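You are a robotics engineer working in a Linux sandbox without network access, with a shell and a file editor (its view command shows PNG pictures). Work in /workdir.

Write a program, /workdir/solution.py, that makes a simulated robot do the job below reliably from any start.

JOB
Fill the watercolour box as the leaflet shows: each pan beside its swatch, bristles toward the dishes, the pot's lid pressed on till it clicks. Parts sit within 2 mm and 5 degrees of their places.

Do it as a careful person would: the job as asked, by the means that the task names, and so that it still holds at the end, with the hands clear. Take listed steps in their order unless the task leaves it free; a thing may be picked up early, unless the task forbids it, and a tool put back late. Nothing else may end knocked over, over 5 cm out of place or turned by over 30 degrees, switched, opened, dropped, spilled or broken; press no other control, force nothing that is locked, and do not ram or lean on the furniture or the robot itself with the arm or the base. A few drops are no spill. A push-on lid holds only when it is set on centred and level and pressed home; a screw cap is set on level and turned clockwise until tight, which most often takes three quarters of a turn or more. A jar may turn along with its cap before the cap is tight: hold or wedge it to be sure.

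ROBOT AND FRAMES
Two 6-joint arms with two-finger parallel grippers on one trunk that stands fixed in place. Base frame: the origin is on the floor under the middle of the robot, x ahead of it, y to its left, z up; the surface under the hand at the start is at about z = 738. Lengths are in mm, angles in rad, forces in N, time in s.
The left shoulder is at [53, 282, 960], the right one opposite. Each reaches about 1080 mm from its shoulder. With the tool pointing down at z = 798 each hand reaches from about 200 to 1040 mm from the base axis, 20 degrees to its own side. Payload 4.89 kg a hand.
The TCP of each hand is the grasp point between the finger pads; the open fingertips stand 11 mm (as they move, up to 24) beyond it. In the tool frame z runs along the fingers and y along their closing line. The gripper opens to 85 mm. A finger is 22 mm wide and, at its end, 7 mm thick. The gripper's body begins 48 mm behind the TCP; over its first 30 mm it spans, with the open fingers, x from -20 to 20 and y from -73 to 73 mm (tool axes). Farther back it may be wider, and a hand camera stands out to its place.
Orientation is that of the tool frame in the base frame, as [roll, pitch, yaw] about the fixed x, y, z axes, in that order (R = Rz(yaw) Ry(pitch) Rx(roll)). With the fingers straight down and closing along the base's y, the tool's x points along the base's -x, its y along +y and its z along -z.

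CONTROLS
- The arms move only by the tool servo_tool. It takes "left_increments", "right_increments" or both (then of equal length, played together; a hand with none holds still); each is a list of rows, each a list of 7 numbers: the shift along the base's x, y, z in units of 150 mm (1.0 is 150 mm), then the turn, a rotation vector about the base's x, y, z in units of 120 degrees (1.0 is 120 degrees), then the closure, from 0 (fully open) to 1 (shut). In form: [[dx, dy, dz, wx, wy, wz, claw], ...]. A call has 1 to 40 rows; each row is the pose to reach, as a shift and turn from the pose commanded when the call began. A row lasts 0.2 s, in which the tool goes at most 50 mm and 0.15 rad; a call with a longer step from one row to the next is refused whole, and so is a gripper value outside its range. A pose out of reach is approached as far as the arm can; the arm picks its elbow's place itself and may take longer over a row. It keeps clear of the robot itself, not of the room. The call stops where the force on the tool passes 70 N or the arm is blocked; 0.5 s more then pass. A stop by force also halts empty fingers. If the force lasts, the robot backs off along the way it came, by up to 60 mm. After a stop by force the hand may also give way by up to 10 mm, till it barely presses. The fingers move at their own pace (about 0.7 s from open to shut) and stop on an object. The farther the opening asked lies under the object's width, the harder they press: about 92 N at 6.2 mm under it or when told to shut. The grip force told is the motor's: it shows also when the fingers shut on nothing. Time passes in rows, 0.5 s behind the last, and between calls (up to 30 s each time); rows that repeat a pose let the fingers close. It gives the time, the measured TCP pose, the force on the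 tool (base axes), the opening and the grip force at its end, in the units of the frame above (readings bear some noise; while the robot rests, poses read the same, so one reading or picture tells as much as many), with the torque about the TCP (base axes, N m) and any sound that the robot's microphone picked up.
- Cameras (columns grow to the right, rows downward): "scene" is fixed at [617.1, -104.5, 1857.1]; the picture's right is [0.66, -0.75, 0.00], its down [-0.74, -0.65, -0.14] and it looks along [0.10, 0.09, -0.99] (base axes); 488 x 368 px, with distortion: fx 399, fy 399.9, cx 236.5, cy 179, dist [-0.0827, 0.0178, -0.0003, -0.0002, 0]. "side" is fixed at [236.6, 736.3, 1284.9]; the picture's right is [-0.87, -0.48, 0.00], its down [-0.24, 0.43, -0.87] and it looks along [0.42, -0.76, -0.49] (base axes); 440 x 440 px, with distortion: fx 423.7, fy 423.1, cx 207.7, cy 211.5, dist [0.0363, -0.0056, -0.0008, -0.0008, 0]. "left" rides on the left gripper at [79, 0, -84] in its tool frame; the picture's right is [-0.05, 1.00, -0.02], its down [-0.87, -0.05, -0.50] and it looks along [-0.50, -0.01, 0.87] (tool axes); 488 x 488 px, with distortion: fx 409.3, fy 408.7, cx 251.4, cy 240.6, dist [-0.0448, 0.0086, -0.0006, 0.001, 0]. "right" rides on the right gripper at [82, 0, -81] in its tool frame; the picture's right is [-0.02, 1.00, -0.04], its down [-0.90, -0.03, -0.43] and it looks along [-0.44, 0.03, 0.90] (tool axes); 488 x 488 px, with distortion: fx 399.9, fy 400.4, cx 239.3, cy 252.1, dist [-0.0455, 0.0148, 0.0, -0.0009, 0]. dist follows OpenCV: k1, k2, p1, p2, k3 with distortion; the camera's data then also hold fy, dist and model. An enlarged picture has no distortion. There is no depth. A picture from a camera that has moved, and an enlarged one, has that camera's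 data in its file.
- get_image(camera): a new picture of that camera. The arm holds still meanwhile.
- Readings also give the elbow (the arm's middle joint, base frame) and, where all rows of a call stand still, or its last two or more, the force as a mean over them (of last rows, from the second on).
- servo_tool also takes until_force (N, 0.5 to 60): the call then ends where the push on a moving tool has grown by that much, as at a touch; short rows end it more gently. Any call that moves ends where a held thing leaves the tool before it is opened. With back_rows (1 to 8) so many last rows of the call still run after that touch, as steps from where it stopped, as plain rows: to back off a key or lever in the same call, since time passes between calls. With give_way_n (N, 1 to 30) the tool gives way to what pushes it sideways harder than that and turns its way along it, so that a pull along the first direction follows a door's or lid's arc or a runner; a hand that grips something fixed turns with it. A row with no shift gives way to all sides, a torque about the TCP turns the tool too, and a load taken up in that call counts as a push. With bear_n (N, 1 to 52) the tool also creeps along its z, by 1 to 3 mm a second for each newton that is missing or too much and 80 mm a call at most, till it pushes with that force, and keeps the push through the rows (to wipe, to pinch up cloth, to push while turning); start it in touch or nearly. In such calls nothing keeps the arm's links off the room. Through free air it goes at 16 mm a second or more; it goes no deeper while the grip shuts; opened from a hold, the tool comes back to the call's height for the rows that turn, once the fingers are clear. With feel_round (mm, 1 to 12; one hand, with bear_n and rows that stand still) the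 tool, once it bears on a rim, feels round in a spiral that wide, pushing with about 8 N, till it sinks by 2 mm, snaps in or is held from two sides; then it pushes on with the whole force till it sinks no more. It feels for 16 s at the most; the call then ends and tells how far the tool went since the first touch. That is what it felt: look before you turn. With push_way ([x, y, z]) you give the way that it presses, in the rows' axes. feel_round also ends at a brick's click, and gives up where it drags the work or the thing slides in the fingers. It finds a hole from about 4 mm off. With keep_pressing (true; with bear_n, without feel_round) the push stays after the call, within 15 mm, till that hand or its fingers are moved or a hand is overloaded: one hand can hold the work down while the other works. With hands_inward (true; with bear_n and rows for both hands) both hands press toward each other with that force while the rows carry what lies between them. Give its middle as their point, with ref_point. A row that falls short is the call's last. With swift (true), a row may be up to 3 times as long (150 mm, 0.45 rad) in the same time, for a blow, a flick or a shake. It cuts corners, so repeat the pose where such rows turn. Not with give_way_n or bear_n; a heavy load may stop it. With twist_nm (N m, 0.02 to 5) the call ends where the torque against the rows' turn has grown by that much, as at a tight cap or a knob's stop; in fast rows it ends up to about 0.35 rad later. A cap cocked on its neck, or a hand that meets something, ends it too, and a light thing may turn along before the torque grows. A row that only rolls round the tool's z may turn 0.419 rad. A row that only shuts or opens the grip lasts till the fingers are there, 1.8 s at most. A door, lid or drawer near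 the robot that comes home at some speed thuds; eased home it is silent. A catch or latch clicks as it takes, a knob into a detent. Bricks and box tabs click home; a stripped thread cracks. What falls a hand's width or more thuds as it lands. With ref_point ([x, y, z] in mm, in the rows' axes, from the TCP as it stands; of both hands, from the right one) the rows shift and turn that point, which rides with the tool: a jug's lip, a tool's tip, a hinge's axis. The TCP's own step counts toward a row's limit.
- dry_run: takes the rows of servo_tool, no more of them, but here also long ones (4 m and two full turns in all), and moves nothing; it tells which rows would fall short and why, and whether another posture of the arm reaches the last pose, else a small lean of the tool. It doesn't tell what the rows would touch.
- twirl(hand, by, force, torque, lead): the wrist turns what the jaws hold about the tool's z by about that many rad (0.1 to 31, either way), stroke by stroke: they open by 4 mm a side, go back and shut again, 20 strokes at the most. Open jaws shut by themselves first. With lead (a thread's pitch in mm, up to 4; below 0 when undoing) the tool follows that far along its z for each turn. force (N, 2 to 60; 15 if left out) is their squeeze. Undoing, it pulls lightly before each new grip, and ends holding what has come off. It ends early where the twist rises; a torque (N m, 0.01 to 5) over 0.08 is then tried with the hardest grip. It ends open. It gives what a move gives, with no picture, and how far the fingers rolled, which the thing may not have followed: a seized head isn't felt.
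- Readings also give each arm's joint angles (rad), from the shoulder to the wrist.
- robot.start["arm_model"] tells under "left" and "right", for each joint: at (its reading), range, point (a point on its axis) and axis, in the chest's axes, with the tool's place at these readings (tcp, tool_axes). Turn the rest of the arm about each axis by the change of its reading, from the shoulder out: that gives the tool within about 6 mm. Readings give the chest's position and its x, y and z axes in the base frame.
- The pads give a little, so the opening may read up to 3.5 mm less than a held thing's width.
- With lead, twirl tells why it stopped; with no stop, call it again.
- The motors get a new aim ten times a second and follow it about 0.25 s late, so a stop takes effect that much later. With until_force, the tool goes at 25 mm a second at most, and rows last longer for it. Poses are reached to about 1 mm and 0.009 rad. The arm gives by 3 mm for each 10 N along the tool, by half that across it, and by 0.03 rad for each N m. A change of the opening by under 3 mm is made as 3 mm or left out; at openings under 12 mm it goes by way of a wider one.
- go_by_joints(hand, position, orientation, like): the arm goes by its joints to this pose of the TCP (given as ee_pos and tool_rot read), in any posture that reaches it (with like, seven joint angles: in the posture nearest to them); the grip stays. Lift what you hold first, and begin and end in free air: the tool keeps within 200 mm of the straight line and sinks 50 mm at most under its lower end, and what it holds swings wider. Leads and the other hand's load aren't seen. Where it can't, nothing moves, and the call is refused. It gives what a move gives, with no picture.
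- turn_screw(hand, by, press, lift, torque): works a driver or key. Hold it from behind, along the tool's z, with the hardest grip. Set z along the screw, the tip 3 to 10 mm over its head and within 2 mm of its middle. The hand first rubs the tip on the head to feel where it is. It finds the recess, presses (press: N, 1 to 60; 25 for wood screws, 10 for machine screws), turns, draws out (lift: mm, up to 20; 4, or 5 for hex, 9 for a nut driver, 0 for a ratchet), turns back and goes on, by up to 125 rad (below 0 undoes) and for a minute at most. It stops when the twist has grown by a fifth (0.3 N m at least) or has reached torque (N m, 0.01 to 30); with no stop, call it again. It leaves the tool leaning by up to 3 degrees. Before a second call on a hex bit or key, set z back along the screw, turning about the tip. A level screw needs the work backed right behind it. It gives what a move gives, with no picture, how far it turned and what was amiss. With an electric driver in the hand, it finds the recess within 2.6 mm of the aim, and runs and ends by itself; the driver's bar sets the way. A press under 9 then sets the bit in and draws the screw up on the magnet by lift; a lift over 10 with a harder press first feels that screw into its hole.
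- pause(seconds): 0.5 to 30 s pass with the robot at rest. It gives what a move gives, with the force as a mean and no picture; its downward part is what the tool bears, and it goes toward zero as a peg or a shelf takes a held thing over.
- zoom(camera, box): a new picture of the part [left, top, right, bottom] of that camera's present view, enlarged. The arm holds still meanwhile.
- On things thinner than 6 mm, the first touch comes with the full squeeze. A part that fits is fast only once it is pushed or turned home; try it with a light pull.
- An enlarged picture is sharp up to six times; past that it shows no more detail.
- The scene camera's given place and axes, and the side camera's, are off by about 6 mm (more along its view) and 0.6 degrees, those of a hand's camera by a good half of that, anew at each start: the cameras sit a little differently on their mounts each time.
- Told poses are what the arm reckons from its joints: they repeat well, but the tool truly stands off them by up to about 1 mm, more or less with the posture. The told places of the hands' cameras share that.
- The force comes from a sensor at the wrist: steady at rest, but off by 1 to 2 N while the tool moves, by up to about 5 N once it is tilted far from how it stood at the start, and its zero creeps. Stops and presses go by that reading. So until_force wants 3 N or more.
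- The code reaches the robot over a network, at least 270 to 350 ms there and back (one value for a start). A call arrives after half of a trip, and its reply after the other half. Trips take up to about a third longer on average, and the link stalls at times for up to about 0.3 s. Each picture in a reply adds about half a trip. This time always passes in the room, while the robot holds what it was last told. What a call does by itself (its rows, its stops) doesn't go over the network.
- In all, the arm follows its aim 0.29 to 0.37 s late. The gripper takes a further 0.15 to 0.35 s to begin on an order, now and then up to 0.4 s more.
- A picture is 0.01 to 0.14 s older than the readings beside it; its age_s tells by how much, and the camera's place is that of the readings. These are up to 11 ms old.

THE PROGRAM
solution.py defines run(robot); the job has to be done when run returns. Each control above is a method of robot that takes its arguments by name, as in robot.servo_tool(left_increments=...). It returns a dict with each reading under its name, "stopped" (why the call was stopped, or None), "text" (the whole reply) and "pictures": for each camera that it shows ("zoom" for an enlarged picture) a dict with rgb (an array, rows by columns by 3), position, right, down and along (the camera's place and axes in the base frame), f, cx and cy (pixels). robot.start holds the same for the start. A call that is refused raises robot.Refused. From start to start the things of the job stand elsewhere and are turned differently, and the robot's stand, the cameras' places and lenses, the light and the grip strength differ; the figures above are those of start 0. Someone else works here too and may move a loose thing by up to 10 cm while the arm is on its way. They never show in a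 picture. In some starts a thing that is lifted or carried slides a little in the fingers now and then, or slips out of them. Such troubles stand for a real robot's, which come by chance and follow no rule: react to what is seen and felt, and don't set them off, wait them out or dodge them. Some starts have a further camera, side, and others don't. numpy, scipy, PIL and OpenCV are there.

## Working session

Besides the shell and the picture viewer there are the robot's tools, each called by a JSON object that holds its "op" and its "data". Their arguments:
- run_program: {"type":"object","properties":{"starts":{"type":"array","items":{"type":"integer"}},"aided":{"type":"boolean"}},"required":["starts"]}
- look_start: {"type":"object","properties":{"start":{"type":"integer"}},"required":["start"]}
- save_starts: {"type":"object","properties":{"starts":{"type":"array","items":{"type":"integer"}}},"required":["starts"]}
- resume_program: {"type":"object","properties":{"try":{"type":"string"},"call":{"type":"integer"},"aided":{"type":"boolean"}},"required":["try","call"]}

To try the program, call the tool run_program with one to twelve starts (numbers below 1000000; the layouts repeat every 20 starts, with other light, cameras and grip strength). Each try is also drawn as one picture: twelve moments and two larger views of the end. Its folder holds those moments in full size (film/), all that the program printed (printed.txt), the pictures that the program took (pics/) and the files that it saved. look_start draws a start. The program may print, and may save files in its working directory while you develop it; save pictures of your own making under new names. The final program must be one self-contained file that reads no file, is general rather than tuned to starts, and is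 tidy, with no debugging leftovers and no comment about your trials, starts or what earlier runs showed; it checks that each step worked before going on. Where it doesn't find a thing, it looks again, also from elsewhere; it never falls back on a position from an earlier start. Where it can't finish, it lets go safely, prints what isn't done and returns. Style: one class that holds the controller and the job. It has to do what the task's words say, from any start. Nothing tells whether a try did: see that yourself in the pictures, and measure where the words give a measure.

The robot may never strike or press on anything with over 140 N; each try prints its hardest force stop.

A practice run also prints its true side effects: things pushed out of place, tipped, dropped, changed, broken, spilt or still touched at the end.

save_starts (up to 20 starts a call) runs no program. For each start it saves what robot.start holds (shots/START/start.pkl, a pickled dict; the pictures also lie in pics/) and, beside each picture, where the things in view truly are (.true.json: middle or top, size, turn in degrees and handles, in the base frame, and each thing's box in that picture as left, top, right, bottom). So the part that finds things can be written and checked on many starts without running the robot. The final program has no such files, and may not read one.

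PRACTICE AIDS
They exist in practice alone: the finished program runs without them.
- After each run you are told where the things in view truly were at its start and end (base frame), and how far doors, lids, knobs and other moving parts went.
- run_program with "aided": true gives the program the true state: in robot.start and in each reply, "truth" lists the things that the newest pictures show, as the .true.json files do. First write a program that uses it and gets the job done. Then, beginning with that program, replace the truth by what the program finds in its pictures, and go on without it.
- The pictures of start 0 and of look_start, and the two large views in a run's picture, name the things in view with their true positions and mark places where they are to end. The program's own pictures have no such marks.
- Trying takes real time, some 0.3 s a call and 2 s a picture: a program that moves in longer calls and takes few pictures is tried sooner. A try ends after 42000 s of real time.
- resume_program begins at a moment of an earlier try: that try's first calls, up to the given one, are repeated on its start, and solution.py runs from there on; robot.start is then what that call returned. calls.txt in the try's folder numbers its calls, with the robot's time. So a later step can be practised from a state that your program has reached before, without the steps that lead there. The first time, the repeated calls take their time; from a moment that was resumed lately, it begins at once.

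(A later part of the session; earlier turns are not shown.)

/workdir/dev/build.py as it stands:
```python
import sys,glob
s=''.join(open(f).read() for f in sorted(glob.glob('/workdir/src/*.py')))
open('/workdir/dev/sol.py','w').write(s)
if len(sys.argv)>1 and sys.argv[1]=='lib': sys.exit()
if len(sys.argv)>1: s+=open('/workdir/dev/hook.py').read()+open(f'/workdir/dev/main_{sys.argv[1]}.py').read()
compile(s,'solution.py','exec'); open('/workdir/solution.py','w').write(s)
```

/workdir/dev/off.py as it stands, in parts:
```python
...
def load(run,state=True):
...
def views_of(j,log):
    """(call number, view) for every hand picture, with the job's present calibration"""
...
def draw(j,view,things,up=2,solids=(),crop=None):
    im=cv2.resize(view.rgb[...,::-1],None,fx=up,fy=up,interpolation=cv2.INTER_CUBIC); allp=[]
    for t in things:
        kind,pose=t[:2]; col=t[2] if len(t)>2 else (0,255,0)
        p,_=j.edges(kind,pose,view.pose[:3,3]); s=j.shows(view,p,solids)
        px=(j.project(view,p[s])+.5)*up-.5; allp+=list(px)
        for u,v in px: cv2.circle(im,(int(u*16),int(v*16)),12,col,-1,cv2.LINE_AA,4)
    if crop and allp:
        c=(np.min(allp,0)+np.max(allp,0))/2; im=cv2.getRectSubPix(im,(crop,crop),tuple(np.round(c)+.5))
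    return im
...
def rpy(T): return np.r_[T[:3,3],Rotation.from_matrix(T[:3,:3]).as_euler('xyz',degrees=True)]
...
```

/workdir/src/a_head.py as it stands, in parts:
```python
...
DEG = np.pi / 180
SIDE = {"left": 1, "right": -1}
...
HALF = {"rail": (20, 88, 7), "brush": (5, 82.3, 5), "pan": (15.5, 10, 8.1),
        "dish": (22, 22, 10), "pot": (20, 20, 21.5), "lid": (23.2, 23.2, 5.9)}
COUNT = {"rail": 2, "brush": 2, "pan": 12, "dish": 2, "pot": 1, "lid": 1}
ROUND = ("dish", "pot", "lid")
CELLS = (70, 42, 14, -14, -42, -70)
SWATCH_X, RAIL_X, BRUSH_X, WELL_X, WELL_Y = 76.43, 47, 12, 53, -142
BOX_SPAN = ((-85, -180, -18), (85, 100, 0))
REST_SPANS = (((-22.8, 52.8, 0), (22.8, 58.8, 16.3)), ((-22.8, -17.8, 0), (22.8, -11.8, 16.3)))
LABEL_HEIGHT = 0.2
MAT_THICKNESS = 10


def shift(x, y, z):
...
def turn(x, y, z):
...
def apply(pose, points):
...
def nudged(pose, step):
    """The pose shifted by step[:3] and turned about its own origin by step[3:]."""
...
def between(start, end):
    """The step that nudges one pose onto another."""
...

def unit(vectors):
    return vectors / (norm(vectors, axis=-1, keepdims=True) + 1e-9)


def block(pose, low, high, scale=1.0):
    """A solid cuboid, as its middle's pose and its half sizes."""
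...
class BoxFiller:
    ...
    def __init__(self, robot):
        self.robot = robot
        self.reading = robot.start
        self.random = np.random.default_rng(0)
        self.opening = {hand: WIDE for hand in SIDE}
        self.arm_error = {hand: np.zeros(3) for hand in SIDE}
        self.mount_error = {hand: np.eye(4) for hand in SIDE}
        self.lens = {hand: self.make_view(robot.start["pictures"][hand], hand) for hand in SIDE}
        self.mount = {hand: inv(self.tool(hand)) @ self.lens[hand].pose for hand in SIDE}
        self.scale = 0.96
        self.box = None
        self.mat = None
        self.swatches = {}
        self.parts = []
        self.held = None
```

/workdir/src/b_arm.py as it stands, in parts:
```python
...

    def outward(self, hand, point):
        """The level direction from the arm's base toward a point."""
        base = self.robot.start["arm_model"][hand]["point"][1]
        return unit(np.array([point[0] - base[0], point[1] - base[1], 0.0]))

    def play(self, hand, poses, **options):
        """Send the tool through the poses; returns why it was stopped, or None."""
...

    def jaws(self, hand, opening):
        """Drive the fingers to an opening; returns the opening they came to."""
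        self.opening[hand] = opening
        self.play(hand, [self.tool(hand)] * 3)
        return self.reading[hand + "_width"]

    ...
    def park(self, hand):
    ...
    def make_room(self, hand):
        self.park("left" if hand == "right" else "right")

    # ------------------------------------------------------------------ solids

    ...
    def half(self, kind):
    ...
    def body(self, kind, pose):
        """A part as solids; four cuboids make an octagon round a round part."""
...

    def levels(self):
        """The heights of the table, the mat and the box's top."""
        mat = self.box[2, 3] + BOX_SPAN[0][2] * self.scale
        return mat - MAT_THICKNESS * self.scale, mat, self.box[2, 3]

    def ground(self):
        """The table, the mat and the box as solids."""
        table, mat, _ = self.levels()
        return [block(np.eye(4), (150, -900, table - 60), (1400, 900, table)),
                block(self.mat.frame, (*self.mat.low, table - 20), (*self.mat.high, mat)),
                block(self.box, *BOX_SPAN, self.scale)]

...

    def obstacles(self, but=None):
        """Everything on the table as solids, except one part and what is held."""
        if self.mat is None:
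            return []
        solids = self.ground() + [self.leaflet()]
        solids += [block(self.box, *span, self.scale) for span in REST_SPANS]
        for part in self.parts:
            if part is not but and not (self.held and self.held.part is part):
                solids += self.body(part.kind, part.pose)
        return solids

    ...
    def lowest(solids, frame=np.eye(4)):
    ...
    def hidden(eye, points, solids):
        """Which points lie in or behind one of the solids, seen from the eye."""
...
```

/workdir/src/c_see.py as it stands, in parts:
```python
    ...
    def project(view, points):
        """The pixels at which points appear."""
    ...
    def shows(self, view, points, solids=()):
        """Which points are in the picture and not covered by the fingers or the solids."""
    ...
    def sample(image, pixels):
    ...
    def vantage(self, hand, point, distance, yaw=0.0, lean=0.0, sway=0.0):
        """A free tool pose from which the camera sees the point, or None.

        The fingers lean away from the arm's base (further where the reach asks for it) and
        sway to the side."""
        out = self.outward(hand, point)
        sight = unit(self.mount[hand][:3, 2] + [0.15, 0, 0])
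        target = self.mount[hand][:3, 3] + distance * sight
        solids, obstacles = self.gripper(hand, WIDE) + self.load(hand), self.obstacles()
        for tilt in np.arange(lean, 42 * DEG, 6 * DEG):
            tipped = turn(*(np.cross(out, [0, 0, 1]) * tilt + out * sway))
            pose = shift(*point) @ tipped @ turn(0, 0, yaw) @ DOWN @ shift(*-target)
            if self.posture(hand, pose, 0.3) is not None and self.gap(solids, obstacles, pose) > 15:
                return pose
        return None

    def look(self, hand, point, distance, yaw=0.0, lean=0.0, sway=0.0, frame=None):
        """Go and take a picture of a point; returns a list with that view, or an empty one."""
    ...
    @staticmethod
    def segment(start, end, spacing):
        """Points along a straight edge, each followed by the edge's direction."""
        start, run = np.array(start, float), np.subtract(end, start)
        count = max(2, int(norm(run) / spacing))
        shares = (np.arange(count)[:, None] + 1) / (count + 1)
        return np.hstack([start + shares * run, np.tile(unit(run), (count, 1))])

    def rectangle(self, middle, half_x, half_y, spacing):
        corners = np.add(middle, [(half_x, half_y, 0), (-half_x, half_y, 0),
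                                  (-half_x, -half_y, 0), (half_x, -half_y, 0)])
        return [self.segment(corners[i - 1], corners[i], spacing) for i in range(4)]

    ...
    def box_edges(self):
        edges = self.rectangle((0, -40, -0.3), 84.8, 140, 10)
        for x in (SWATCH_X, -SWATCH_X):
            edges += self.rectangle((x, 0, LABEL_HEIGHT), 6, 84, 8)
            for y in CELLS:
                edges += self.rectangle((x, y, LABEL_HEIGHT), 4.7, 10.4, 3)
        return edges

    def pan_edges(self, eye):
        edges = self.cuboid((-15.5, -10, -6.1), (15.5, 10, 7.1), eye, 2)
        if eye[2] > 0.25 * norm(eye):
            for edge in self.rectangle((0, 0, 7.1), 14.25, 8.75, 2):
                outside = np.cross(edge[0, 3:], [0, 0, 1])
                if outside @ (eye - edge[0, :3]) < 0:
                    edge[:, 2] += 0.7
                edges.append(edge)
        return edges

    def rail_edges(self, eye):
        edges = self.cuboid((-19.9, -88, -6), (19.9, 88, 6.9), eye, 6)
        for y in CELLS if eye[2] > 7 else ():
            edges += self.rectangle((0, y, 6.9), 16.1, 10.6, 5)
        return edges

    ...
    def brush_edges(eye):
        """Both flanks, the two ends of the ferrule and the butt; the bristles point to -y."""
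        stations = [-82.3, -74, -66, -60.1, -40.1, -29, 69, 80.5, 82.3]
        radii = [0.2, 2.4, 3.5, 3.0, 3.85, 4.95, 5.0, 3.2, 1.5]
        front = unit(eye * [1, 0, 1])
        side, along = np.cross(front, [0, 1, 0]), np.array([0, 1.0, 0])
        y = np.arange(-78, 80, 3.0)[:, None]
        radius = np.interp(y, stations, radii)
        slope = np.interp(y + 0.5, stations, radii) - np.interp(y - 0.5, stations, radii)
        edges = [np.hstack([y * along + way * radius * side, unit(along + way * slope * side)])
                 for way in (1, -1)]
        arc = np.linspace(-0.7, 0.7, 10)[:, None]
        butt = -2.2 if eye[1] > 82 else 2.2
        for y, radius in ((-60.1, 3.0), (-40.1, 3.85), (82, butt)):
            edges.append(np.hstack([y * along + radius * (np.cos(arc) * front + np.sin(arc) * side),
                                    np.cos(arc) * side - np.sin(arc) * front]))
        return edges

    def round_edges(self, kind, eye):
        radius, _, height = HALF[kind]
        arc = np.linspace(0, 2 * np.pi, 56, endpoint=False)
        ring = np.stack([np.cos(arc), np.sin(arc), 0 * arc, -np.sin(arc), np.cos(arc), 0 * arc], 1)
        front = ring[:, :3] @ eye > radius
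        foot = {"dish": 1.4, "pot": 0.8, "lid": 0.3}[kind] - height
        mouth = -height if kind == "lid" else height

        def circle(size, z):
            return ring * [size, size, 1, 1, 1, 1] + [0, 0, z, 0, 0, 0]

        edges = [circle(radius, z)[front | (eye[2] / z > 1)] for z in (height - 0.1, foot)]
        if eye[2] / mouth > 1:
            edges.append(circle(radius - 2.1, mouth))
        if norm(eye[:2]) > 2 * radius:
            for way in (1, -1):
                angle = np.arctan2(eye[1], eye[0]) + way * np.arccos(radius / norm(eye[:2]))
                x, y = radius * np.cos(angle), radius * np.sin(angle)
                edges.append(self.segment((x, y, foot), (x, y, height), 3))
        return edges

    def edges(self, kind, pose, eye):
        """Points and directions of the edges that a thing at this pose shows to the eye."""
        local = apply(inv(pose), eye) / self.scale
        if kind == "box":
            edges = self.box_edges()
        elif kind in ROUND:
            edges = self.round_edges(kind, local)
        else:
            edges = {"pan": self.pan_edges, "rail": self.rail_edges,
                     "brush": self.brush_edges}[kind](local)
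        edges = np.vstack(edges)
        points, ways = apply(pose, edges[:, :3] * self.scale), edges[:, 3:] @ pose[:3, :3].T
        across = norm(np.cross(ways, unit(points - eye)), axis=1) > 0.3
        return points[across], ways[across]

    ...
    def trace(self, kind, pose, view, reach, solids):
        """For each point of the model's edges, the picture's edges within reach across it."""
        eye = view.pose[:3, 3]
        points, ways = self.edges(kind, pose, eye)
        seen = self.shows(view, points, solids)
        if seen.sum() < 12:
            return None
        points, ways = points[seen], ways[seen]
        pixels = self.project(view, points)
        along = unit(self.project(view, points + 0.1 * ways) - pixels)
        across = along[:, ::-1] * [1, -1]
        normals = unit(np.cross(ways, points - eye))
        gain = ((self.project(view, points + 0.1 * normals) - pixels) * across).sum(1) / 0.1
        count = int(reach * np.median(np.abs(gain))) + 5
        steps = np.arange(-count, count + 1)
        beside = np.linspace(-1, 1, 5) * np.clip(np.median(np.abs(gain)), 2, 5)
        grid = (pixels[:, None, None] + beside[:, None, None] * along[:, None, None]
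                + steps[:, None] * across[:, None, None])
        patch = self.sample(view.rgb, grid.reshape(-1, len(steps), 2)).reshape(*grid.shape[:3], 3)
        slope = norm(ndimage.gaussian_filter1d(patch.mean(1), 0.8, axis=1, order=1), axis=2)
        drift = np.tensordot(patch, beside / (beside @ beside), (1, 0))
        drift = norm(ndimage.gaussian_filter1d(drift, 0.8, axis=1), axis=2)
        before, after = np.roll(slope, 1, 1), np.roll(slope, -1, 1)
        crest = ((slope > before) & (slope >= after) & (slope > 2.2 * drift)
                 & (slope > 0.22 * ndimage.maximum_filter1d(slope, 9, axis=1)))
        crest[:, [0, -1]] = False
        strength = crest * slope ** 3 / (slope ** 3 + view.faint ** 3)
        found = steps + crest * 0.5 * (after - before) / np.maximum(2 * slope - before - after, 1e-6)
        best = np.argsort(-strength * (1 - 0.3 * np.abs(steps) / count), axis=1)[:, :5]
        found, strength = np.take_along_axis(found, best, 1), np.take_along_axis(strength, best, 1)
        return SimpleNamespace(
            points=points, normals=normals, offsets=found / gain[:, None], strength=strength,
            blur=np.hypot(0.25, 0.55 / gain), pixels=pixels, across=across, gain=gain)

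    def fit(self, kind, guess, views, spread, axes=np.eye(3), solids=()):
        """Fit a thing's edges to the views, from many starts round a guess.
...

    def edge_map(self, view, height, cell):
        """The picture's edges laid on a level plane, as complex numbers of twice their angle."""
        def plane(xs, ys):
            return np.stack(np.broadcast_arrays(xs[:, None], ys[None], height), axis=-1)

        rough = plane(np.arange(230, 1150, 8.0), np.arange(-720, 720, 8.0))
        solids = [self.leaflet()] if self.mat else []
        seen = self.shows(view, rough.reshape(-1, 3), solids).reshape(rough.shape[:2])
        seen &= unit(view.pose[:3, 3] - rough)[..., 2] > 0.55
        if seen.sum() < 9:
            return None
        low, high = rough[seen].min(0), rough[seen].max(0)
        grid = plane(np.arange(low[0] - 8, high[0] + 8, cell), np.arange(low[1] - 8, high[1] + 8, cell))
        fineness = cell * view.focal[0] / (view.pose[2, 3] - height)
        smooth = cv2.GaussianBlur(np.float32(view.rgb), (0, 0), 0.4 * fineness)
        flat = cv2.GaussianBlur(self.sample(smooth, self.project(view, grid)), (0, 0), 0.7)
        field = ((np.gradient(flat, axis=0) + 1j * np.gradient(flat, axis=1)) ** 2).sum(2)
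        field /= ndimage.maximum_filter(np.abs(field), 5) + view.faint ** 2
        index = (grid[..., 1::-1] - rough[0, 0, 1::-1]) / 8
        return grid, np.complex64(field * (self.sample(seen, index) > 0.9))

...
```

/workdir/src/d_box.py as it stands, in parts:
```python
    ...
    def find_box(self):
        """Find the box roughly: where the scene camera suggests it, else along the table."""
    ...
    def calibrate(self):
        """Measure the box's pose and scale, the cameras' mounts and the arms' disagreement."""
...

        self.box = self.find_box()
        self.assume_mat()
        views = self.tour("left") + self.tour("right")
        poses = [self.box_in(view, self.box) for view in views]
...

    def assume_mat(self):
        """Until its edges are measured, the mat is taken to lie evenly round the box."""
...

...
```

View /workdir/v/a.png

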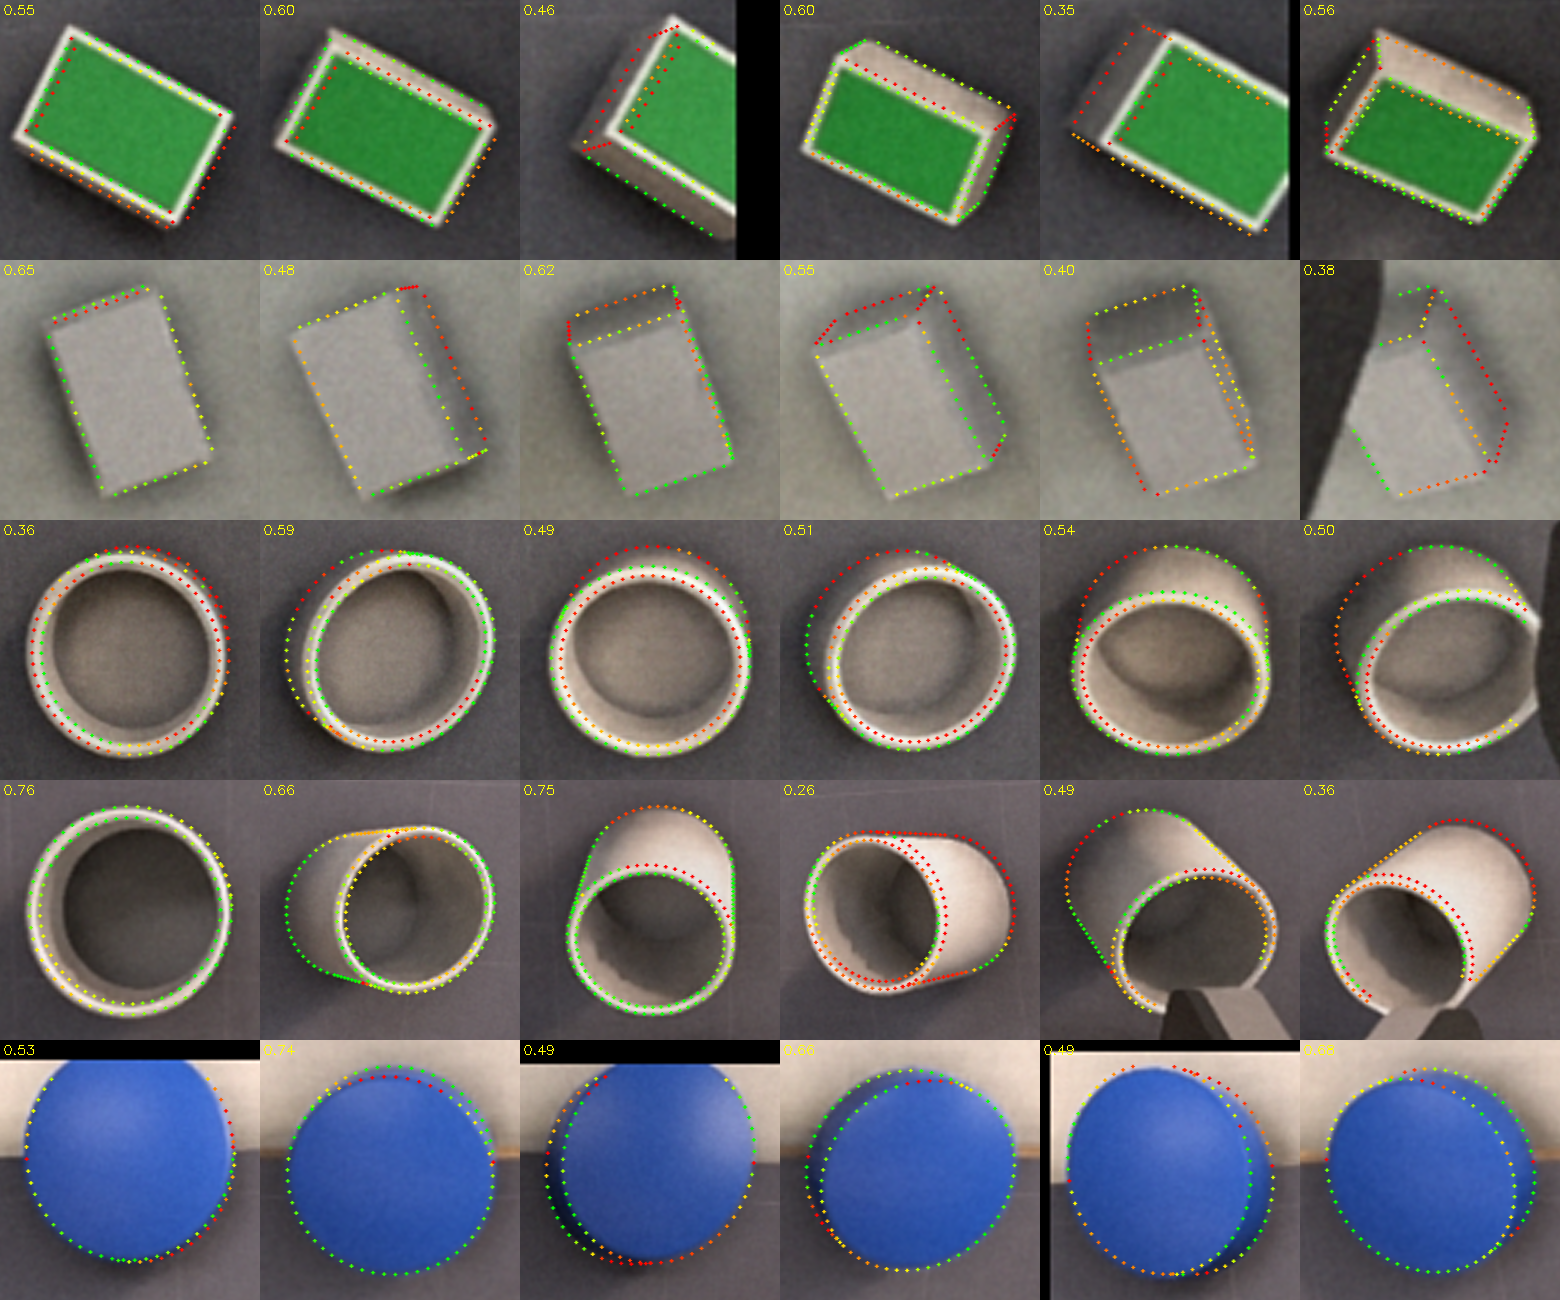

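```bash
cd /workdir && python - <<'EOF'
s=open('src/c_see.py').read()
def rep(a,b,n=1):
    global s
    assert s.count(a)>=1,a
    s=s.replace(a,b)
rep('''    def segment(start, end, spacing):
        """Points along a straight edge, each followed by the edge's direction."""''',
'''    def segment(start, end, spacing, sense=0):
        """Points along a straight edge, each followed by the edge's direction and its sense.

        The sense is 1 if the edge is brighter on its left, -1 if on its right, else 0."""''')
rep("np.tile(unit(run), (count, 1))])","np.tile([*unit(run), sense], (count, 1))])")
rep("def rectangle(self, middle, half_x, half_y, spacing):","def rectangle(self, middle, half_x, half_y, spacing, sense=0):")
rep("corners[i], spacing) for","corners[i], spacing, sense) for")
rep("6, 84, 8)","6, 84, 8, 1)")
rep("4.7, 10.4, 3)","4.7, 10.4, 3, -1)")
rep("14.25, 8.75, 2):","14.25, 8.75, 2, -1):")
rep("np.cross(edge[0, 3:], [0, 0, 1])","np.cross(edge[0, 3:6], [0, 0, 1])")
rep("16.1, 10.6, 5)","16.1, 10.6, 5)")
rep('''                                    np.cos(arc) * side - np.sin(arc) * front]))
        return edges''','''                                    np.cos(arc) * side - np.sin(arc) * front]))
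        return [np.pad(edge, ((0, 0), (0, 1))) for edge in edges]''')
rep('''        def circle(size, z):
            return ring * [size, size, 1, 1, 1, 1] + [0, 0, z, 0, 0, 0]
''','''        def circle(size, z, sense=0):
            return ring * [size, size, 0, 1, 1, 0, 0] + [0, 0, z, 0, 0, 0, sense]
''')
rep("ring = np.stack([np.cos(arc), np.sin(arc), 0 * arc, -np.sin(arc), np.cos(arc), 0 * arc], 1)","ring = np.stack([np.cos(arc), np.sin(arc), arc, -np.sin(arc), np.cos(arc), arc, arc], 1)")
rep("front = ring[:, :3] @ eye > radius","front = ring[:, :2] @ eye[:2] > radius")
rep("circle(radius - 2.1, mouth))","circle(radius - 2.1, mouth, -np.sign(mouth)))")
rep('"""Points and directions of the edges','"""Points, directions and senses of the edges')
rep("edges[:, 3:] @ pose","edges[:, 3:6] @ pose")
rep("return points[across], ways[across]","return points[across], ways[across], edges[across, 6]")
rep("points, ways = self.edges(kind, pose, eye)","points, ways, senses = self.edges(kind, pose, eye)")
rep("points, ways = points[seen], ways[seen]","points, ways, senses = points[seen], ways[seen], senses[seen]")
rep("        slope = norm(ndimage.gaussian_filter1d(patch.mean(1), 0.8, axis=1, order=1), axis=2)\n",
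"        change = ndimage.gaussian_filter1d(patch.mean(1), 0.8, axis=1, order=1)\n        slope = norm(change, axis=2)\n")
rep("        crest[:, [0, -1]] = False\n","        crest &= change.sum(2) * (gain * senses)[:, None] >= 0\n        crest[:, [0, -1]] = False\n")
a=s.index("    def edge_map(")
s=s[:a]+'''    def top_view(self, view, height, cell):
        """The picture laid on a level plane: points, their colours and which are in sight."""
        def plane(xs, ys):
            return np.stack(np.broadcast_arrays(xs[:, None], ys[None], height), axis=-1)

        rough = plane(np.arange(250, 1080, 8.0), np.arange(-720, 720, 8.0))
        solids = [self.leaflet()] if self.mat else []
        seen = self.shows(view, rough.reshape(-1, 3), solids).reshape(rough.shape[:2])
        seen &= unit(view.pose[:3, 3] - rough)[..., 2] > 0.55
        bounds = rough[seen] if seen.any() else rough[0, :1]
        low, high = bounds.min(0) - 8, bounds.max(0) + 8
        grid = plane(np.arange(low[0], high[0], cell), np.arange(low[1], high[1], cell))
        fineness = cell * view.focal[0] / (view.pose[2, 3] - height)
        smooth = cv2.GaussianBlur(np.float32(view.rgb), (0, 0), 0.4 * fineness)
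        flat = cv2.GaussianBlur(self.sample(smooth, self.project(view, grid)), (0, 0), 0.7)
        return grid, flat, self.sample(seen, (grid[..., 1::-1] - rough[0, 0, 1::-1]) / 8) > 0.9

    def spot(self, kind, resting, view, cell):
        """Where the view shows the outline of a thing that rests so: (score, pose), best first.

        Edges are complex numbers of twice their angle, which lets a correlation match them."""
        points, ways, _ = self.edges(kind, resting, resting[:3, 3] + [0, 0, 1000])
        grid, flat, seen = self.top_view(view, np.median(points[:, 2]), cell)
        field = ((np.gradient(flat, axis=0) + 1j * np.gradient(flat, axis=1)) ** 2).sum(2)
        field *= seen / (ndimage.maximum_filter(np.abs(field), 5) + view.faint ** 2)
        spots, ways = (points[:, 0] + 1j * points[:, 1]) / cell, ways[:, 0] + 1j * ways[:, 1]
        radius = np.abs(spots).max()
        shape = [fft.next_fast_len(int(n + radius) + 2) for n in field.shape]
        spectrum = fft.fft2(ndimage.gaussian_filter(np.complex64(field), 0.7), shape)
        span = 2 * np.pi if kind == "box" else np.pi
        upright = kind in ROUND and abs(resting[2, 2]) > 0.9
        scores, angles = np.zeros(field.shape), np.zeros(field.shape)
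        for yaw in [0.0] if upright else np.arange(0, span, 2.2 / radius):
            turned, stencil = -spots * np.exp(1j * yaw), np.zeros(shape, np.complex64)
            np.add.at(stencil, (np.rint(turned.real).astype(int), np.rint(turned.imag).astype(int)),
                      -np.conj(ways * np.exp(1j * yaw)) ** 2 / len(spots))
            score = fft.ifft2(spectrum * fft.fft2(stencil)).real[:len(field), :field.shape[1]]
            angles[score > scores] = yaw
            scores = np.maximum(scores, score)
        peaks = (scores == ndimage.maximum_filter(scores, int(15 / cell))) & (scores > 0.2)
        return sorted(((score, shift(*point[:2], 0) @ turn(0, 0, yaw) @ resting) for score, point, yaw
                       in zip(scores[peaks], grid[peaks], angles[peaks])), key=lambda hit: -hit[0])

    def spot_brushes(self, height, view):
        """Where the view shows a blue-green streak like a handle: (score, pose), either way round."""
        grid, flat, seen = self.top_view(view, height, 1.25)
        tint = np.log((flat[..., 1] + flat[..., 2] + 20) / (2 * flat[..., 0] + 20))
        tint = ndimage.white_tophat(ndimage.gaussian_filter(tint, 1), 15) * seen
        hits = []
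        for threshold in (0.12, 0.22, 0.35):
            labels, _ = ndimage.label(tint > threshold)
            for label in np.nonzero(np.bincount(labels.ravel())[1:] > 200)[0]:
                points = grid[labels == label + 1]
                points, middle = points - points.mean(0), points.mean(0)
                way = np.linalg.eigh(points.T @ points)[1][:, 2]
                along = points @ way
                score = 1 - abs(np.ptp(along) / (HANDLE_LENGTH * self.scale) - 1)
                if score > 0.85 and norm(np.cross(points, way), axis=1).mean() < 4:
                    middle = middle + way * (along.min() + along.max()) / 2
                    back = shift(0, (HANDLE_LENGTH / 2 - HALF["brush"][1]) * self.scale, 0)
                    yaw = np.arctan2(-way[0], way[1])
                    hits += [(score, shift(*middle) @ turn(0, 0, yaw + flip) @ back)
                             for flip in (0, np.pi)]
        return hits

'''
open('src/c_see.py','w').write(s)

s=open('src/a_head.py').read()
rep('''LABEL_HEIGHT = 0.2
MAT_THICKNESS = 10
''','''MAT_SPAN = ((-161, -441, -28), (161, 361, -18))
STAND_SPAN = ((-14, -62, -14), (14, 62, 4))
LABEL_HEIGHT = 0.2
HANDLE_LENGTH = 122.4
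# How deep each part sinks into its seat, how high over its foot the fingertips may hold it,
# and how far from its middle.
SINK = {"rail": 8, "brush": 7.3, "pan": 8, "dish": 8, "pot": 8, "lid": 8}
GRIP_HEIGHTS = {"rail": (9,), "brush": (-2, 1), "pan": (9,), "dish": (10,), "pot": (22,),
                "lid": (1.8,)}
GRIP_OFFSETS = {"rail": (0, 7, -7, 30, -30), "brush": (34, 0), "pan": (0, 2.5, -2.5)}
SQUEEZE = 2.3
''')
rep('''def unit(vectors):''','''def upward(pose):
    """The axis of the pose's own frame that points most nearly up."""
    axis = np.abs(pose[2, :3]).argmax()
    return np.eye(3)[axis] * np.sign(pose[2, axis])


def unit(vectors):''')
rep('''        self.swatches = {}
        self.parts = []
''','''        self.seats = []
        self.parts = []
        self.stands = []
        self.decoys = []
        self.hand = "left"
''')
open('src/a_head.py','w').write(s)

s=open('src/b_arm.py').read()
a=s.index("    def levels("); b=s.index("    def obstacles(")
s=s[:a]+'''    def levels(self):
        """The heights of the table, the mat and the box's top."""
        return self.box[2, 3] + self.scale * np.array([MAT_SPAN[0][2], MAT_SPAN[1][2], 0])

    def leaflet(self):
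        """The leaflet, which leans back behind the mat, as a solid with some margin."""
        low, high = np.multiply(MAT_SPAN, self.scale)
        foot = self.mat @ shift(high[0] + 18, (low[1] + high[1]) / 2, low[2])
        return block(foot @ turn(0, 29 * DEG, 0), (0, -216, 0), (30, 216, 315))

'''+s[b:]
rep('''        solids = self.ground() + [self.leaflet()]
        solids += [block(self.box, *span, self.scale) for span in REST_SPANS]
''','''        table = block(shift(0, 0, self.levels()[0]), (150, -900, -60), (1400, 900, 0))
        solids = [table, block(self.mat, *MAT_SPAN, self.scale), self.leaflet()]
        solids += [block(self.box, *span, self.scale) for span in (BOX_SPAN, *REST_SPANS)]
''')
rep('''        self.park("left" if hand == "right" else "right")
''','''        self.park("left" if hand == "right" else "right")
        self.hand = hand
''')
rep('''    def jaws(self''','''    def settle(self, hand, pose, points):
        """Creep toward a pose until these points of the tool's frame stand at their places."""
        for tolerance in np.arange(0.4, 0.8, 0.06):
            tool = self.tool(hand)
            if norm((apply(tool, points) - apply(pose, points)) * [1, 1, 0.5], axis=1).max() < tolerance:
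                return
            self.play(hand, [nudged(tool, 0.8 * between(tool, pose))])

    def jaws(self''')
rep('''    def outward(self, hand, point):
        """The level direction from the arm's base toward a point."""
        base = self.robot.start["arm_model"][hand]["point"][1]
        return unit(np.array([point[0] - base[0], point[1] - base[1], 0.0]))
''','''    def outward(self, hand, point):
        """The level way from the arm's base to a point."""
        return (point - np.array(self.robot.start["arm_model"][hand]["point"][1])) * [1, 1, 0]
''')
open('src/b_arm.py','w').write(s)

s=open('src/c_see.py').read()
rep("out = self.outward(hand, point)","out = unit(self.outward(hand, point))")
rep("[self.leaflet()] if self.mat else []","[] if self.mat is None else [self.leaflet()]")
open('src/c_see.py','w').write(s)

s=open('src/d_box.py').read()
a=s.index("    def assume_mat(")
s=s[:a]+'''    def swatch_colour(self, x, y, views):
        """A swatch's colour as a share of the white beside it."""
        inner = [(x + dx, y + dy, 0) for dx in (-2, 0, 2) for dy in (-6, -2, 2, 6)]
        white = [(x + dx, y - 14 * np.sign(y), 0) for dx in (-3, -1, 1, 3)]
        pairs = [[self.colour(view, apply(self.box, np.multiply(points, self.scale)))
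                  for points in (inner, white)] for view in views]
        return np.median([one / (two + 1) for one, two in pairs
                          if one is not None and two is not None], axis=0)

    def lay_out(self, views):
        """List the seats in the leaflet's order; in a row, the cell beside a brush rest is first."""
        def add(name, kind, x, y, rim, colour=None):
            height = rim - SINK[kind] + HALF[kind][2]
            self.seats.append(SimpleNamespace(name=name, kind=kind, colour=colour, part=None,
                                              place=shift(*np.multiply((x, y, height), self.scale))))

        rows = (("far", 1), ("near", -1))
        for row, way in rows:
            add(f"{row} rail", "rail", way * RAIL_X, 0, 0)
        for row, way in rows:
            add(f"{row} brush", "brush", way * BRUSH_X, 0, REST_SPANS[0][1][2])
        for (row, way), cell in product(rows, (3, 0, 1, 2, 4, 5)):
            add(f"{row} pan {cell + 1}", "pan", way * RAIL_X, CELLS[cell],
                2 * HALF["rail"][2] - SINK["rail"], self.swatch_colour(way * SWATCH_X, CELLS[cell], views))
        add("middle dish", "dish", 0, WELL_Y, 0)
        add("near dish", "dish", -WELL_X, WELL_Y, 0)
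        add("pot", "pot", WELL_X, WELL_Y, 0)
        add("lid", "lid", WELL_X, WELL_Y, 2 * HALF["pot"][2] - SINK["pot"])

'''
rep('''        self.box = self.find_box()
        self.assume_mat()
''','''        self.box = self.mat = self.find_box()
''')
rep('''        self.assume_mat()
        return views''','''        self.mat = self.box
        return views''')
open('src/d_box.py','w').write(s)
EOF
cat > src/e_parts.py <<'EOF'
    # ------------------------------------------------------------------ finding parts

    def missing(self, kind):
        return COUNT[kind] - sum(part.kind == kind for part in self.parts)

    def forget(self, part):
        self.parts = [other for other in self.parts if other is not part]

    def corners(self, kind, pose, margin=0.0):
        return apply(pose, np.array(list(product((-1, 1), repeat=3))) * (self.half(kind) + margin))

    def views_on(self, pose, views):
        """The nearest few views that show a place."""
        point = pose[None, :3, 3]
        seeing = [view for view in views if self.shows(view, point, [self.leaflet()])[0]]
        return sorted(seeing, key=lambda view: norm(view.pose[:3, 3] - point))[:5]

    def paint(self, pose, views, solids):
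        """The colour of a pan's paint as a share of its rim's white, or None if out of sight."""
        inner = np.array(list(product((-9, -3, 3, 9), (-4, 0, 4), [8])))
        rims = [np.vstack(self.rectangle((0, 0, 7.1), 14.9 + out, 9.4 + out, 2))[:, :3]
                for out in (-0.8, -0.4, 0, 0.4, 0.8)]
        inner, rims = apply(pose, inner * self.scale), apply(pose, np.multiply(rims, self.scale))
        shares = []
        for view in views:
            colour, seen = self.colour(view, inner, solids), self.shows(view, rims[2], solids)
            facing = unit(view.pose[:3, 3] - pose[:3, 3]) @ pose[:3, 2] > 0.2
            if facing and colour is not None and seen.sum() > 8:
                rim = self.sample(view.rgb, self.project(view, rims[:, seen]))
                white = rim[rim.min(2).argmax(0), np.arange(seen.sum())]
                shares.append(colour / (np.median(white, axis=0) + 1))
        return np.median(shares, axis=0) if shares else None

    def measure(self, kind, guess, views, spread, solids):
        """Fit a part round a guess, and turned over too; a pan is told apart by its paint."""
        found = self.fit(kind, guess, views, spread, solids=solids)
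        found.paint = None
        if kind == "brush" or found.support < 0.3:
            return found
        over = self.fit(kind, found.pose @ turn(np.pi, 0, 0), views, CLOSE, solids=solids)
        over.paint = None
        if kind != "pan":
            return over if over.evidence > found.evidence + 25 else found
        for result in (found, over):
            result.paint = self.paint(result.pose, views, solids)
        return min(found, over, key=lambda result: 0.85 if result.paint is None
                   else result.paint.min() + 0.1 * (result is over))

    def restings(self, kind, pose, eye, solids):
        """The poses along a line of sight in which a part would lie on something or lean on it."""
        table, _, top = self.levels()
        ray = (pose[:3, 3] - eye) / (pose[2, 3] - eye[2])

        def at(level, lying):
            return shift(*ray * (level - self.lowest(self.body(kind, lying)))) @ lying

        poses = []
        for level in np.arange(table, top + 17, 10 * self.scale / 3):
            gap = self.gap(self.body(kind, at(level, pose)), solids)
            if -1.7 < gap < (11 if kind == "brush" else 1.7):
                poses.append(at(level, pose))
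            if gap < -1 and level < table + 11:
                for axis, way in product((0, 1), (1, -1)):
                    length = 1.7 * np.abs(self.mat[:3, 1 - axis] @ pose[:3, :3]) @ self.half(kind)
                    tilt = way * np.arcsin(min(0.6, 10 / length)) * self.mat[:3, axis]
                    leaning = at(level, nudged(pose, np.r_[0, 0, 0, tilt]))
                    if -2.5 < self.gap(self.body(kind, leaning), solids) < 0.5:
                        poses.append(leaning)
        return poses

    def candidates(self, kind, lying, views):
        """Measured poses at the likeliest places where a part may lie in this way."""
        solids, mat = self.obstacles(), self.levels()[1]
        resting = shift(0, 0, mat - self.lowest(self.body(kind, lying))) @ lying
        known = [solid for part in self.parts if not self.in_box(part)
                 for solid in self.body(part.kind, part.pose)]
        hits = []
        for view in views:
            spotted = (self.spot_brushes(mat + 14 * self.scale, view) if kind == "brush"
                       else self.spot(kind, resting, view, 2.5 if kind == "rail" else 1.25)[:30])
            hits += [(score, pose, view.pose[:3, 3]) for score, pose in spotted]
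        tried, results = [], []
        for _, pose, eye in sorted(hits, key=lambda hit: -hit[0]):
            if len(tried) >= 25 + 3 * self.missing(kind):
                break
            if self.hidden(eye, pose[None, :3, 3], known)[0] or any(
                    norm((pose - other)[:3] * [20, 20, 20, 1]) < 7 for other in tried):
                continue
            tried.append(pose)
            near = self.views_on(pose, views)
            fits = [self.fit(kind, guess, near, self.leeway(kind, guess), solids=solids)
                    for guess in self.restings(kind, pose, eye, solids) if len(near) > 1]
            if fits:
                best = max(fits, key=lambda result: result.evidence)
                if best.support > 0.33:
                    results.append(self.measure(kind, best.pose, near, CLOSE, solids))
        return results

    def leeway(self, kind, pose):
        """How far a part may be from a rough guess; one that leans may be tilted otherwise too."""
        yaw = 0.03 if kind in ("rail", "brush") else 0.07
        tilt = 0.02 if np.abs(pose[2, :3]).max() > 0.999 else 2 * yaw
        return [2, 2, 1.6, tilt, tilt, yaw]

    def discover(self, views):
        """Add the parts that are missing from the list and that the views show."""
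        for kind in COUNT:
            if not self.missing(kind):
                continue
            ways = [np.eye(4), turn(np.pi / 2, 0, 0), turn(0, np.pi / 2, 0)]
            found = [result for lying in ways[:{"pan": 3, "pot": 2}.get(kind, 1)]
                     for result in self.candidates(kind, lying, views)]
            for part in sorted(found, key=lambda result: -result.evidence):
                free = self.gap(self.body(kind, part.pose), self.obstacles()) > -3
                decoy = any(norm(part.pose[:3, 3] - point) < 4 for point in self.decoys)
                if self.missing(kind) and part.support > 0.42 and free and not decoy:
                    self.parts.append(part)

    def sweep(self, stagger=0):
        """Overlapping pictures of the table round the box."""
        views = []
        for hand in sorted(SIDE, key=lambda name: name != self.hand):
            for column, y in enumerate((60, 200, 320, 440)):
                rows = (-280, -170, -60, 50, 160)[:4 if column == 0 else 5]
                for x in rows[::1 if column % 2 else -1]:
                    point = apply(self.mat, [x - stagger, (y + stagger) * SIDE[hand] - 40, -18])
                    views += self.look(hand, point, 290, lean=-6 * DEG)
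        return views

    def in_box(self, part):
        x, y, _ = apply(inv(self.box), part.pose[:3, 3]) / self.scale
        return BOX_SPAN[0][0] < x < BOX_SPAN[1][0] and BOX_SPAN[0][1] < y < BOX_SPAN[1][1]

    def handy(self, point):
        """The hand that is best placed for a point; the one at work is preferred."""
        return min(SIDE, key=lambda hand: max(780, norm(self.outward(hand, point)))
                   - 0.3 * SIDE[hand] * point[1] + 130 * (hand != self.hand))

    def search(self, point):
        """Look round a point for parts that are missing."""
        hand, views = self.handy(point), []
        for x, y in ((0, 0), (-70, -70), (-70, 70), (60, 70), (60, -70)):
            views += self.look(hand, np.array([point[0] + x, point[1] + y, self.levels()[1]]), 290,
                               lean=-12 * DEG)
        self.discover(views)

    def inspect(self, part):
        """Measure a part from close by; returns whether it is still about where it was."""
        point, solids = part.pose[:3, 3], self.obstacles(but=part)
        hand, views = self.handy(point), []
        distance = 240 if part.kind in ("rail", "brush") else 180
        for yaw, lean, sway in ((0, 0, 20), (0, 0, -20), (60, 0, -10), (-60, 0, 10), (0, -15, 0)):
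            views += self.look(hand, point, distance, yaw * DEG, lean * DEG, sway * DEG,
                               self.corners(part.kind, part.pose, 8))
            if len(views) < 2:
                continue
            found = self.measure(part.kind, part.pose, views, self.leeway(part.kind, part.pose), solids)
            if found.support > (0.55 if len(views) == 2 else 0.42):
                part.pose, part.paint, part.support = found.pose, found.paint, found.support
                return True
            if found.support < 0.25:
                break
        return False

EOF
cat > /tmp/t5.py <<'EOF'
import sys; sys.path.insert(0,'/workdir/dev')
from off import *
j,log=load('008',False)
for h in SIDE: j.park(h)
views=j.calibrate(); j.lay_out(views)
for s in j.seats:
    if s.colour is not None: print(s.name,s.colour)
vs=views_of(j,log); sw=vs[19:]
oc=j.candidates
def cand(kind,lying,views):
    t=time.time(); r=oc(kind,lying,views); print(kind,upward(lying),round(time.time()-t,1),[(round(f.support,2),round(f.evidence)) for f in sorted(r,key=lambda f:-f.evidence)][:20]); return r
j.candidates=cand
j.discover(sw)
for p in j.parts: print(p.kind,rpy(p.pose).round(1),round(p.support,2),round(p.evidence),p.paint)
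del j.candidates
pickle.dump({k:v for k,v in j.__dict__.items() if k!='robot'},open('dev/cal008.pkl','wb'))
EOF
python /tmp/t5.py
```

```text
box at [790.3 -60.8 763.7], turned -1.40 deg, scale 0.9648, scatter 0.24 mm
far pan 4 [0.47 0.24 0.14]
far pan 1 [0.16 0.65 0.24]
far pan 2 [0.11 0.68 0.75]
far pan 3 [0.16 0.3  0.86]
far pan 5 [0.56 0.57 0.61]
far pan 6 [0.17 0.15 0.16]
near pan 4 [1.01 0.49 0.76]
near pan 1 [1.01 0.88 0.25]
near pan 2 [1.01 0.54 0.21]
near pan 3 [0.95 0.18 0.22]
near pan 5 [0.54 0.26 0.72]
near pan 6 [0.98 0.76 0.59]Traceback (most recent call last):
  File "/tmp/t5.py", line 13, in <module>
    j.discover(sw)
    ~~~~~~~~~~^^^^
  File "/workdir/dev/sol.py", line 918, in discover
    for result in self.candidates(kind, lying, views)]
                  ~~~~~~~~~~~~~~~^^^^^^^^^^^^^^^^^^^^
  File "/tmp/t5.py", line 11, in cand
    t=time.time(); r=oc(kind,lying,views); print(kind,upward(lying),round(time.time()-t,1),[(round(f.support,2),round(f.evidence)) for f in sorted(r,key=lambda f:-f.evidence)][:20]); return r
                     ~~^^^^^^^^^^^^^^^^^^
  File "/workdir/dev/sol.py", line 902, in candidates
    results.append(self.measure(kind, best.pose, near, CLOSE, solids))
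                                                       ^^^^^
NameError: name 'CLOSE' is not defined
```

```bash
cd /workdir && sed -i 's/^SQUEEZE = 2.3/SQUEEZE = 2.3\nCLOSE = (1, 1, 1, 0.015, 0.015, 0.02)/' src/a_head.py && sed -i 's/p,_=j.edges/p,_,_=j.edges/' dev/off.py && python /tmp/t5.py | tail -n +14
```

```text
rail [0. 0. 1.] 7.4 [(0.69, 258), (0.66, 218), (0.58, 174), (0.6, 158), (0.58, 153), (0.55, 114), (0.52, 97), (0.5, 85), (0.5, 82), (0.49, 75), (0.46, 50), (0.44, 34), (0.42, 17), (0.45, 16), (0.41, 4), (0.38, -18)]
brush [0. 0. 1.] 2.9 [(0.58, 119), (0.51, 68), (0.49, 58), (0.45, 29), (0.42, 13), (0.41, 6), (0.4, 2), (0.4, -1)]Traceback (most recent call last):
  File "/tmp/t5.py", line 13, in <module>
    j.discover(sw)
    ~~~~~~~~~~^^^^
  File "/workdir/dev/sol.py", line 919, in discover
    for result in self.candidates(kind, lying, views)]
                  ~~~~~~~~~~~~~~~^^^^^^^^^^^^^^^^^^^^
  File "/tmp/t5.py", line 11, in cand
    t=time.time(); r=oc(kind,lying,views); print(kind,upward(lying),round(time.time()-t,1),[(round(f.support,2),round(f.evidence)) for f in sorted(r,key=lambda f:-f.evidence)][:20]); return r
                     ~~^^^^^^^^^^^^^^^^^^
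  File "/workdir/dev/sol.py", line 903, in candidates
    results.append(self.measure(kind, best.pose, near, CLOSE, solids))
                   ~~~~~~~~~~~~^^^^^^^^^^^^^^^^^^^^^^^^^^^^^^^^^^^^^^
  File "/workdir/dev/sol.py", line 852, in measure
    result.paint = self.paint(result.pose, views, solids)
                   ~~~~~~~~~~^^^^^^^^^^^^^^^^^^^^^^^^^^^^
  File "/workdir/dev/sol.py", line 830, in paint
    inner, rims = apply(pose, inner * self.scale), apply(pose, np.multiply(rims, self.scale))
                                                               ~~~~~~~~~~~^^^^^^^^^^^^^^^^^^
ValueError: setting an array element with a sequence. The requested array has an inhomogeneous shape after 1 dimensions. The detected shape was (5,) + inhomogeneous part.
```

```bash
cd /workdir && cat > dev/ed.py <<'EOF'
import glob
def rep(a,b,f=None):
    """replace a with b in the one src file that has it"""
    hits=[p for p in ([f] if f else sorted(glob.glob('/workdir/src/*.py'))) if a in open(p).read()]
    assert len(hits)==1,(len(hits),a)
    s=open(hits[0]).read(); assert s.count(a)==1,(s.count(a),a)
    open(hits[0],'w').write(s.replace(a,b))
def method(name,text):
    """replace a whole method"""
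    import re
    for p in sorted(glob.glob('/workdir/src/*.py')):
        s=open(p).read(); m=re.search(r'(    @staticmethod\n)?    def %s\('%name,s)
        if m:
            e=re.compile(r'\n\n(?=    def |    @|    # ---|\n?def |\Z)').search(s,m.end())
            open(p,'w').write(s[:m.start()]+(text.strip('\n')+'\n\n' if text else '')+s[e.end():]); return
    raise KeyError(name)
EOF
python - <<'EOF'
import sys; sys.path.insert(0,'dev')
from ed import *
rep('''        rims = [np.vstack(self.rectangle((0, 0, 7.1), 14.9 + out, 9.4 + out, 2))[:, :3]
                for out in (-0.8, -0.4, 0, 0.4, 0.8)]
''','''        rim = np.vstack(self.rectangle((0, 0, 7.1), 14.9, 9.4, 2))
        rims = [rim[:, :3] + np.cross(rim[:, 3:6], [0, 0, out]) for out in np.linspace(-0.8, 0.8, 5)]
''')
rep('''                rim = self.sample(view.rgb, self.project(view, rims[:, seen]))
                white = rim[rim.min(2).argmax(0), np.arange(seen.sum())]''','''                band = self.sample(view.rgb, self.project(view, rims[:, seen]))
                white = band[band.min(2).argmax(0), np.arange(seen.sum())]''')
EOF
python /tmp/t5.py | tail -n +14
```

```text
rail [0. 0. 1.] 7.6 [(0.69, 258), (0.66, 218), (0.58, 174), (0.6, 158), (0.58, 153), (0.55, 114), (0.52, 97), (0.5, 85), (0.5, 82), (0.49, 75), (0.46, 50), (0.44, 34), (0.42, 17), (0.45, 16), (0.41, 4), (0.38, -18)]
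brush [0. 0. 1.] 3.0 [(0.58, 119), (0.51, 68), (0.49, 58), (0.45, 29), (0.42, 13), (0.41, 6), (0.4, 2), (0.4, -1)]
pan [0. 0. 1.] 7.3 [(0.69, 170), (0.61, 136), (0.61, 126), (0.64, 123), (0.6, 114), (0.56, 106), (0.58, 106), (0.56, 103), (0.54, 94), (0.56, 89), (0.52, 65), (0.59, 62), (0.59, 61)]
pan [0. 1. 0.] 5.1 [(0.37, -9), (0.37, -12), (0.35, -14), (0.33, -23)]
pan [-1. -0. -0.] 5.1 [(0.35, -15), (0.35, -19), (0.35, -24), (0.32, -36), (0.3, -46)]
dish [0. 0. 1.] 4.1 [(0.58, 80), (0.51, 79)]
pot [0. 0. 1.] 3.2 [(0.61, 132)]
pot [0. 1. 0.] 3.3 []
lid [0. 0. 1.] 3.4 [(0.63, 76)]
rail [951.6 240.3 751.8  -0.2  -0.2 160.5] 0.69 258 None
rail [838.1 187.  751.5  -0.    0.7 166.7] 0.66 218 None
brush [746.4 177.7 758.5   1.3  -0.  178.6] 0.58 119 None
brush [769.7 177.4 758.8   1.2  -0.  178.6] 0.51 68 None
pan [ 739.6 -454.6  753.3   -0.3   -0.1  131.8] 0.69 170 [0.5  0.32 0.25]
pan [ 801.2 -363.1  752.9   -0.4   -1.4  109.6] 0.61 136 [0.52 0.28 0.68]
pan [ 679.5 -316.1  753.5    1.7   -1.2   28.1] 0.61 126 [1.05 0.89 0.14]
pan [ 851.3 -418.3  754.3    1.     0.4    6.8] 0.64 123 [0.99 0.49 0.75]
pan [ 653.8 -384.9  753.5    1.6   -1.    73.2] 0.6 114 [0.21 0.7  0.74]
pan [ 717.3 -422.6  753.2    1.5   -1.5   42.9] 0.56 106 [0.24 0.23 0.24]
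pan [ 818.6 -469.5  753.1    0.9   -0.8   74.2] 0.58 106 [1.01 0.54 0.15]
pan [ 655.9 -226.5  752.5    0.5   -1.1   51.2] 0.56 103 [0.86 0.22 0.25]
pan [ 800.8 -309.4  753.2    0.5   -2.    44.5] 0.54 94 [0.21 0.35 0.8 ]
pan [ 740.1 -336.2  753.2    1.2    0.7   -1.2] 0.56 89 [0.62 0.62 0.64]
pan [ 753.7 -269.7  753.7    1.6   -0.6   58.4] 0.52 65 [0.25 0.69 0.32]
pan [ 709.4 -521.1  742.8  179.6   -2.2   15.7] 0.59 62 None
dish [ 915.4 -417.4  756.8 -179.2   -1.7   -0. ] 0.58 80 None
dish [ 880.7 -317.1  754.8   -1.9    0.2    0. ] 0.51 79 None
pot [685.9 223.6 764.9   0.3   0.4  -0. ] 0.61 132 None
lid [641.3  88.3 750.5  -0.4   0.2   0.1] 0.63 76 None
```

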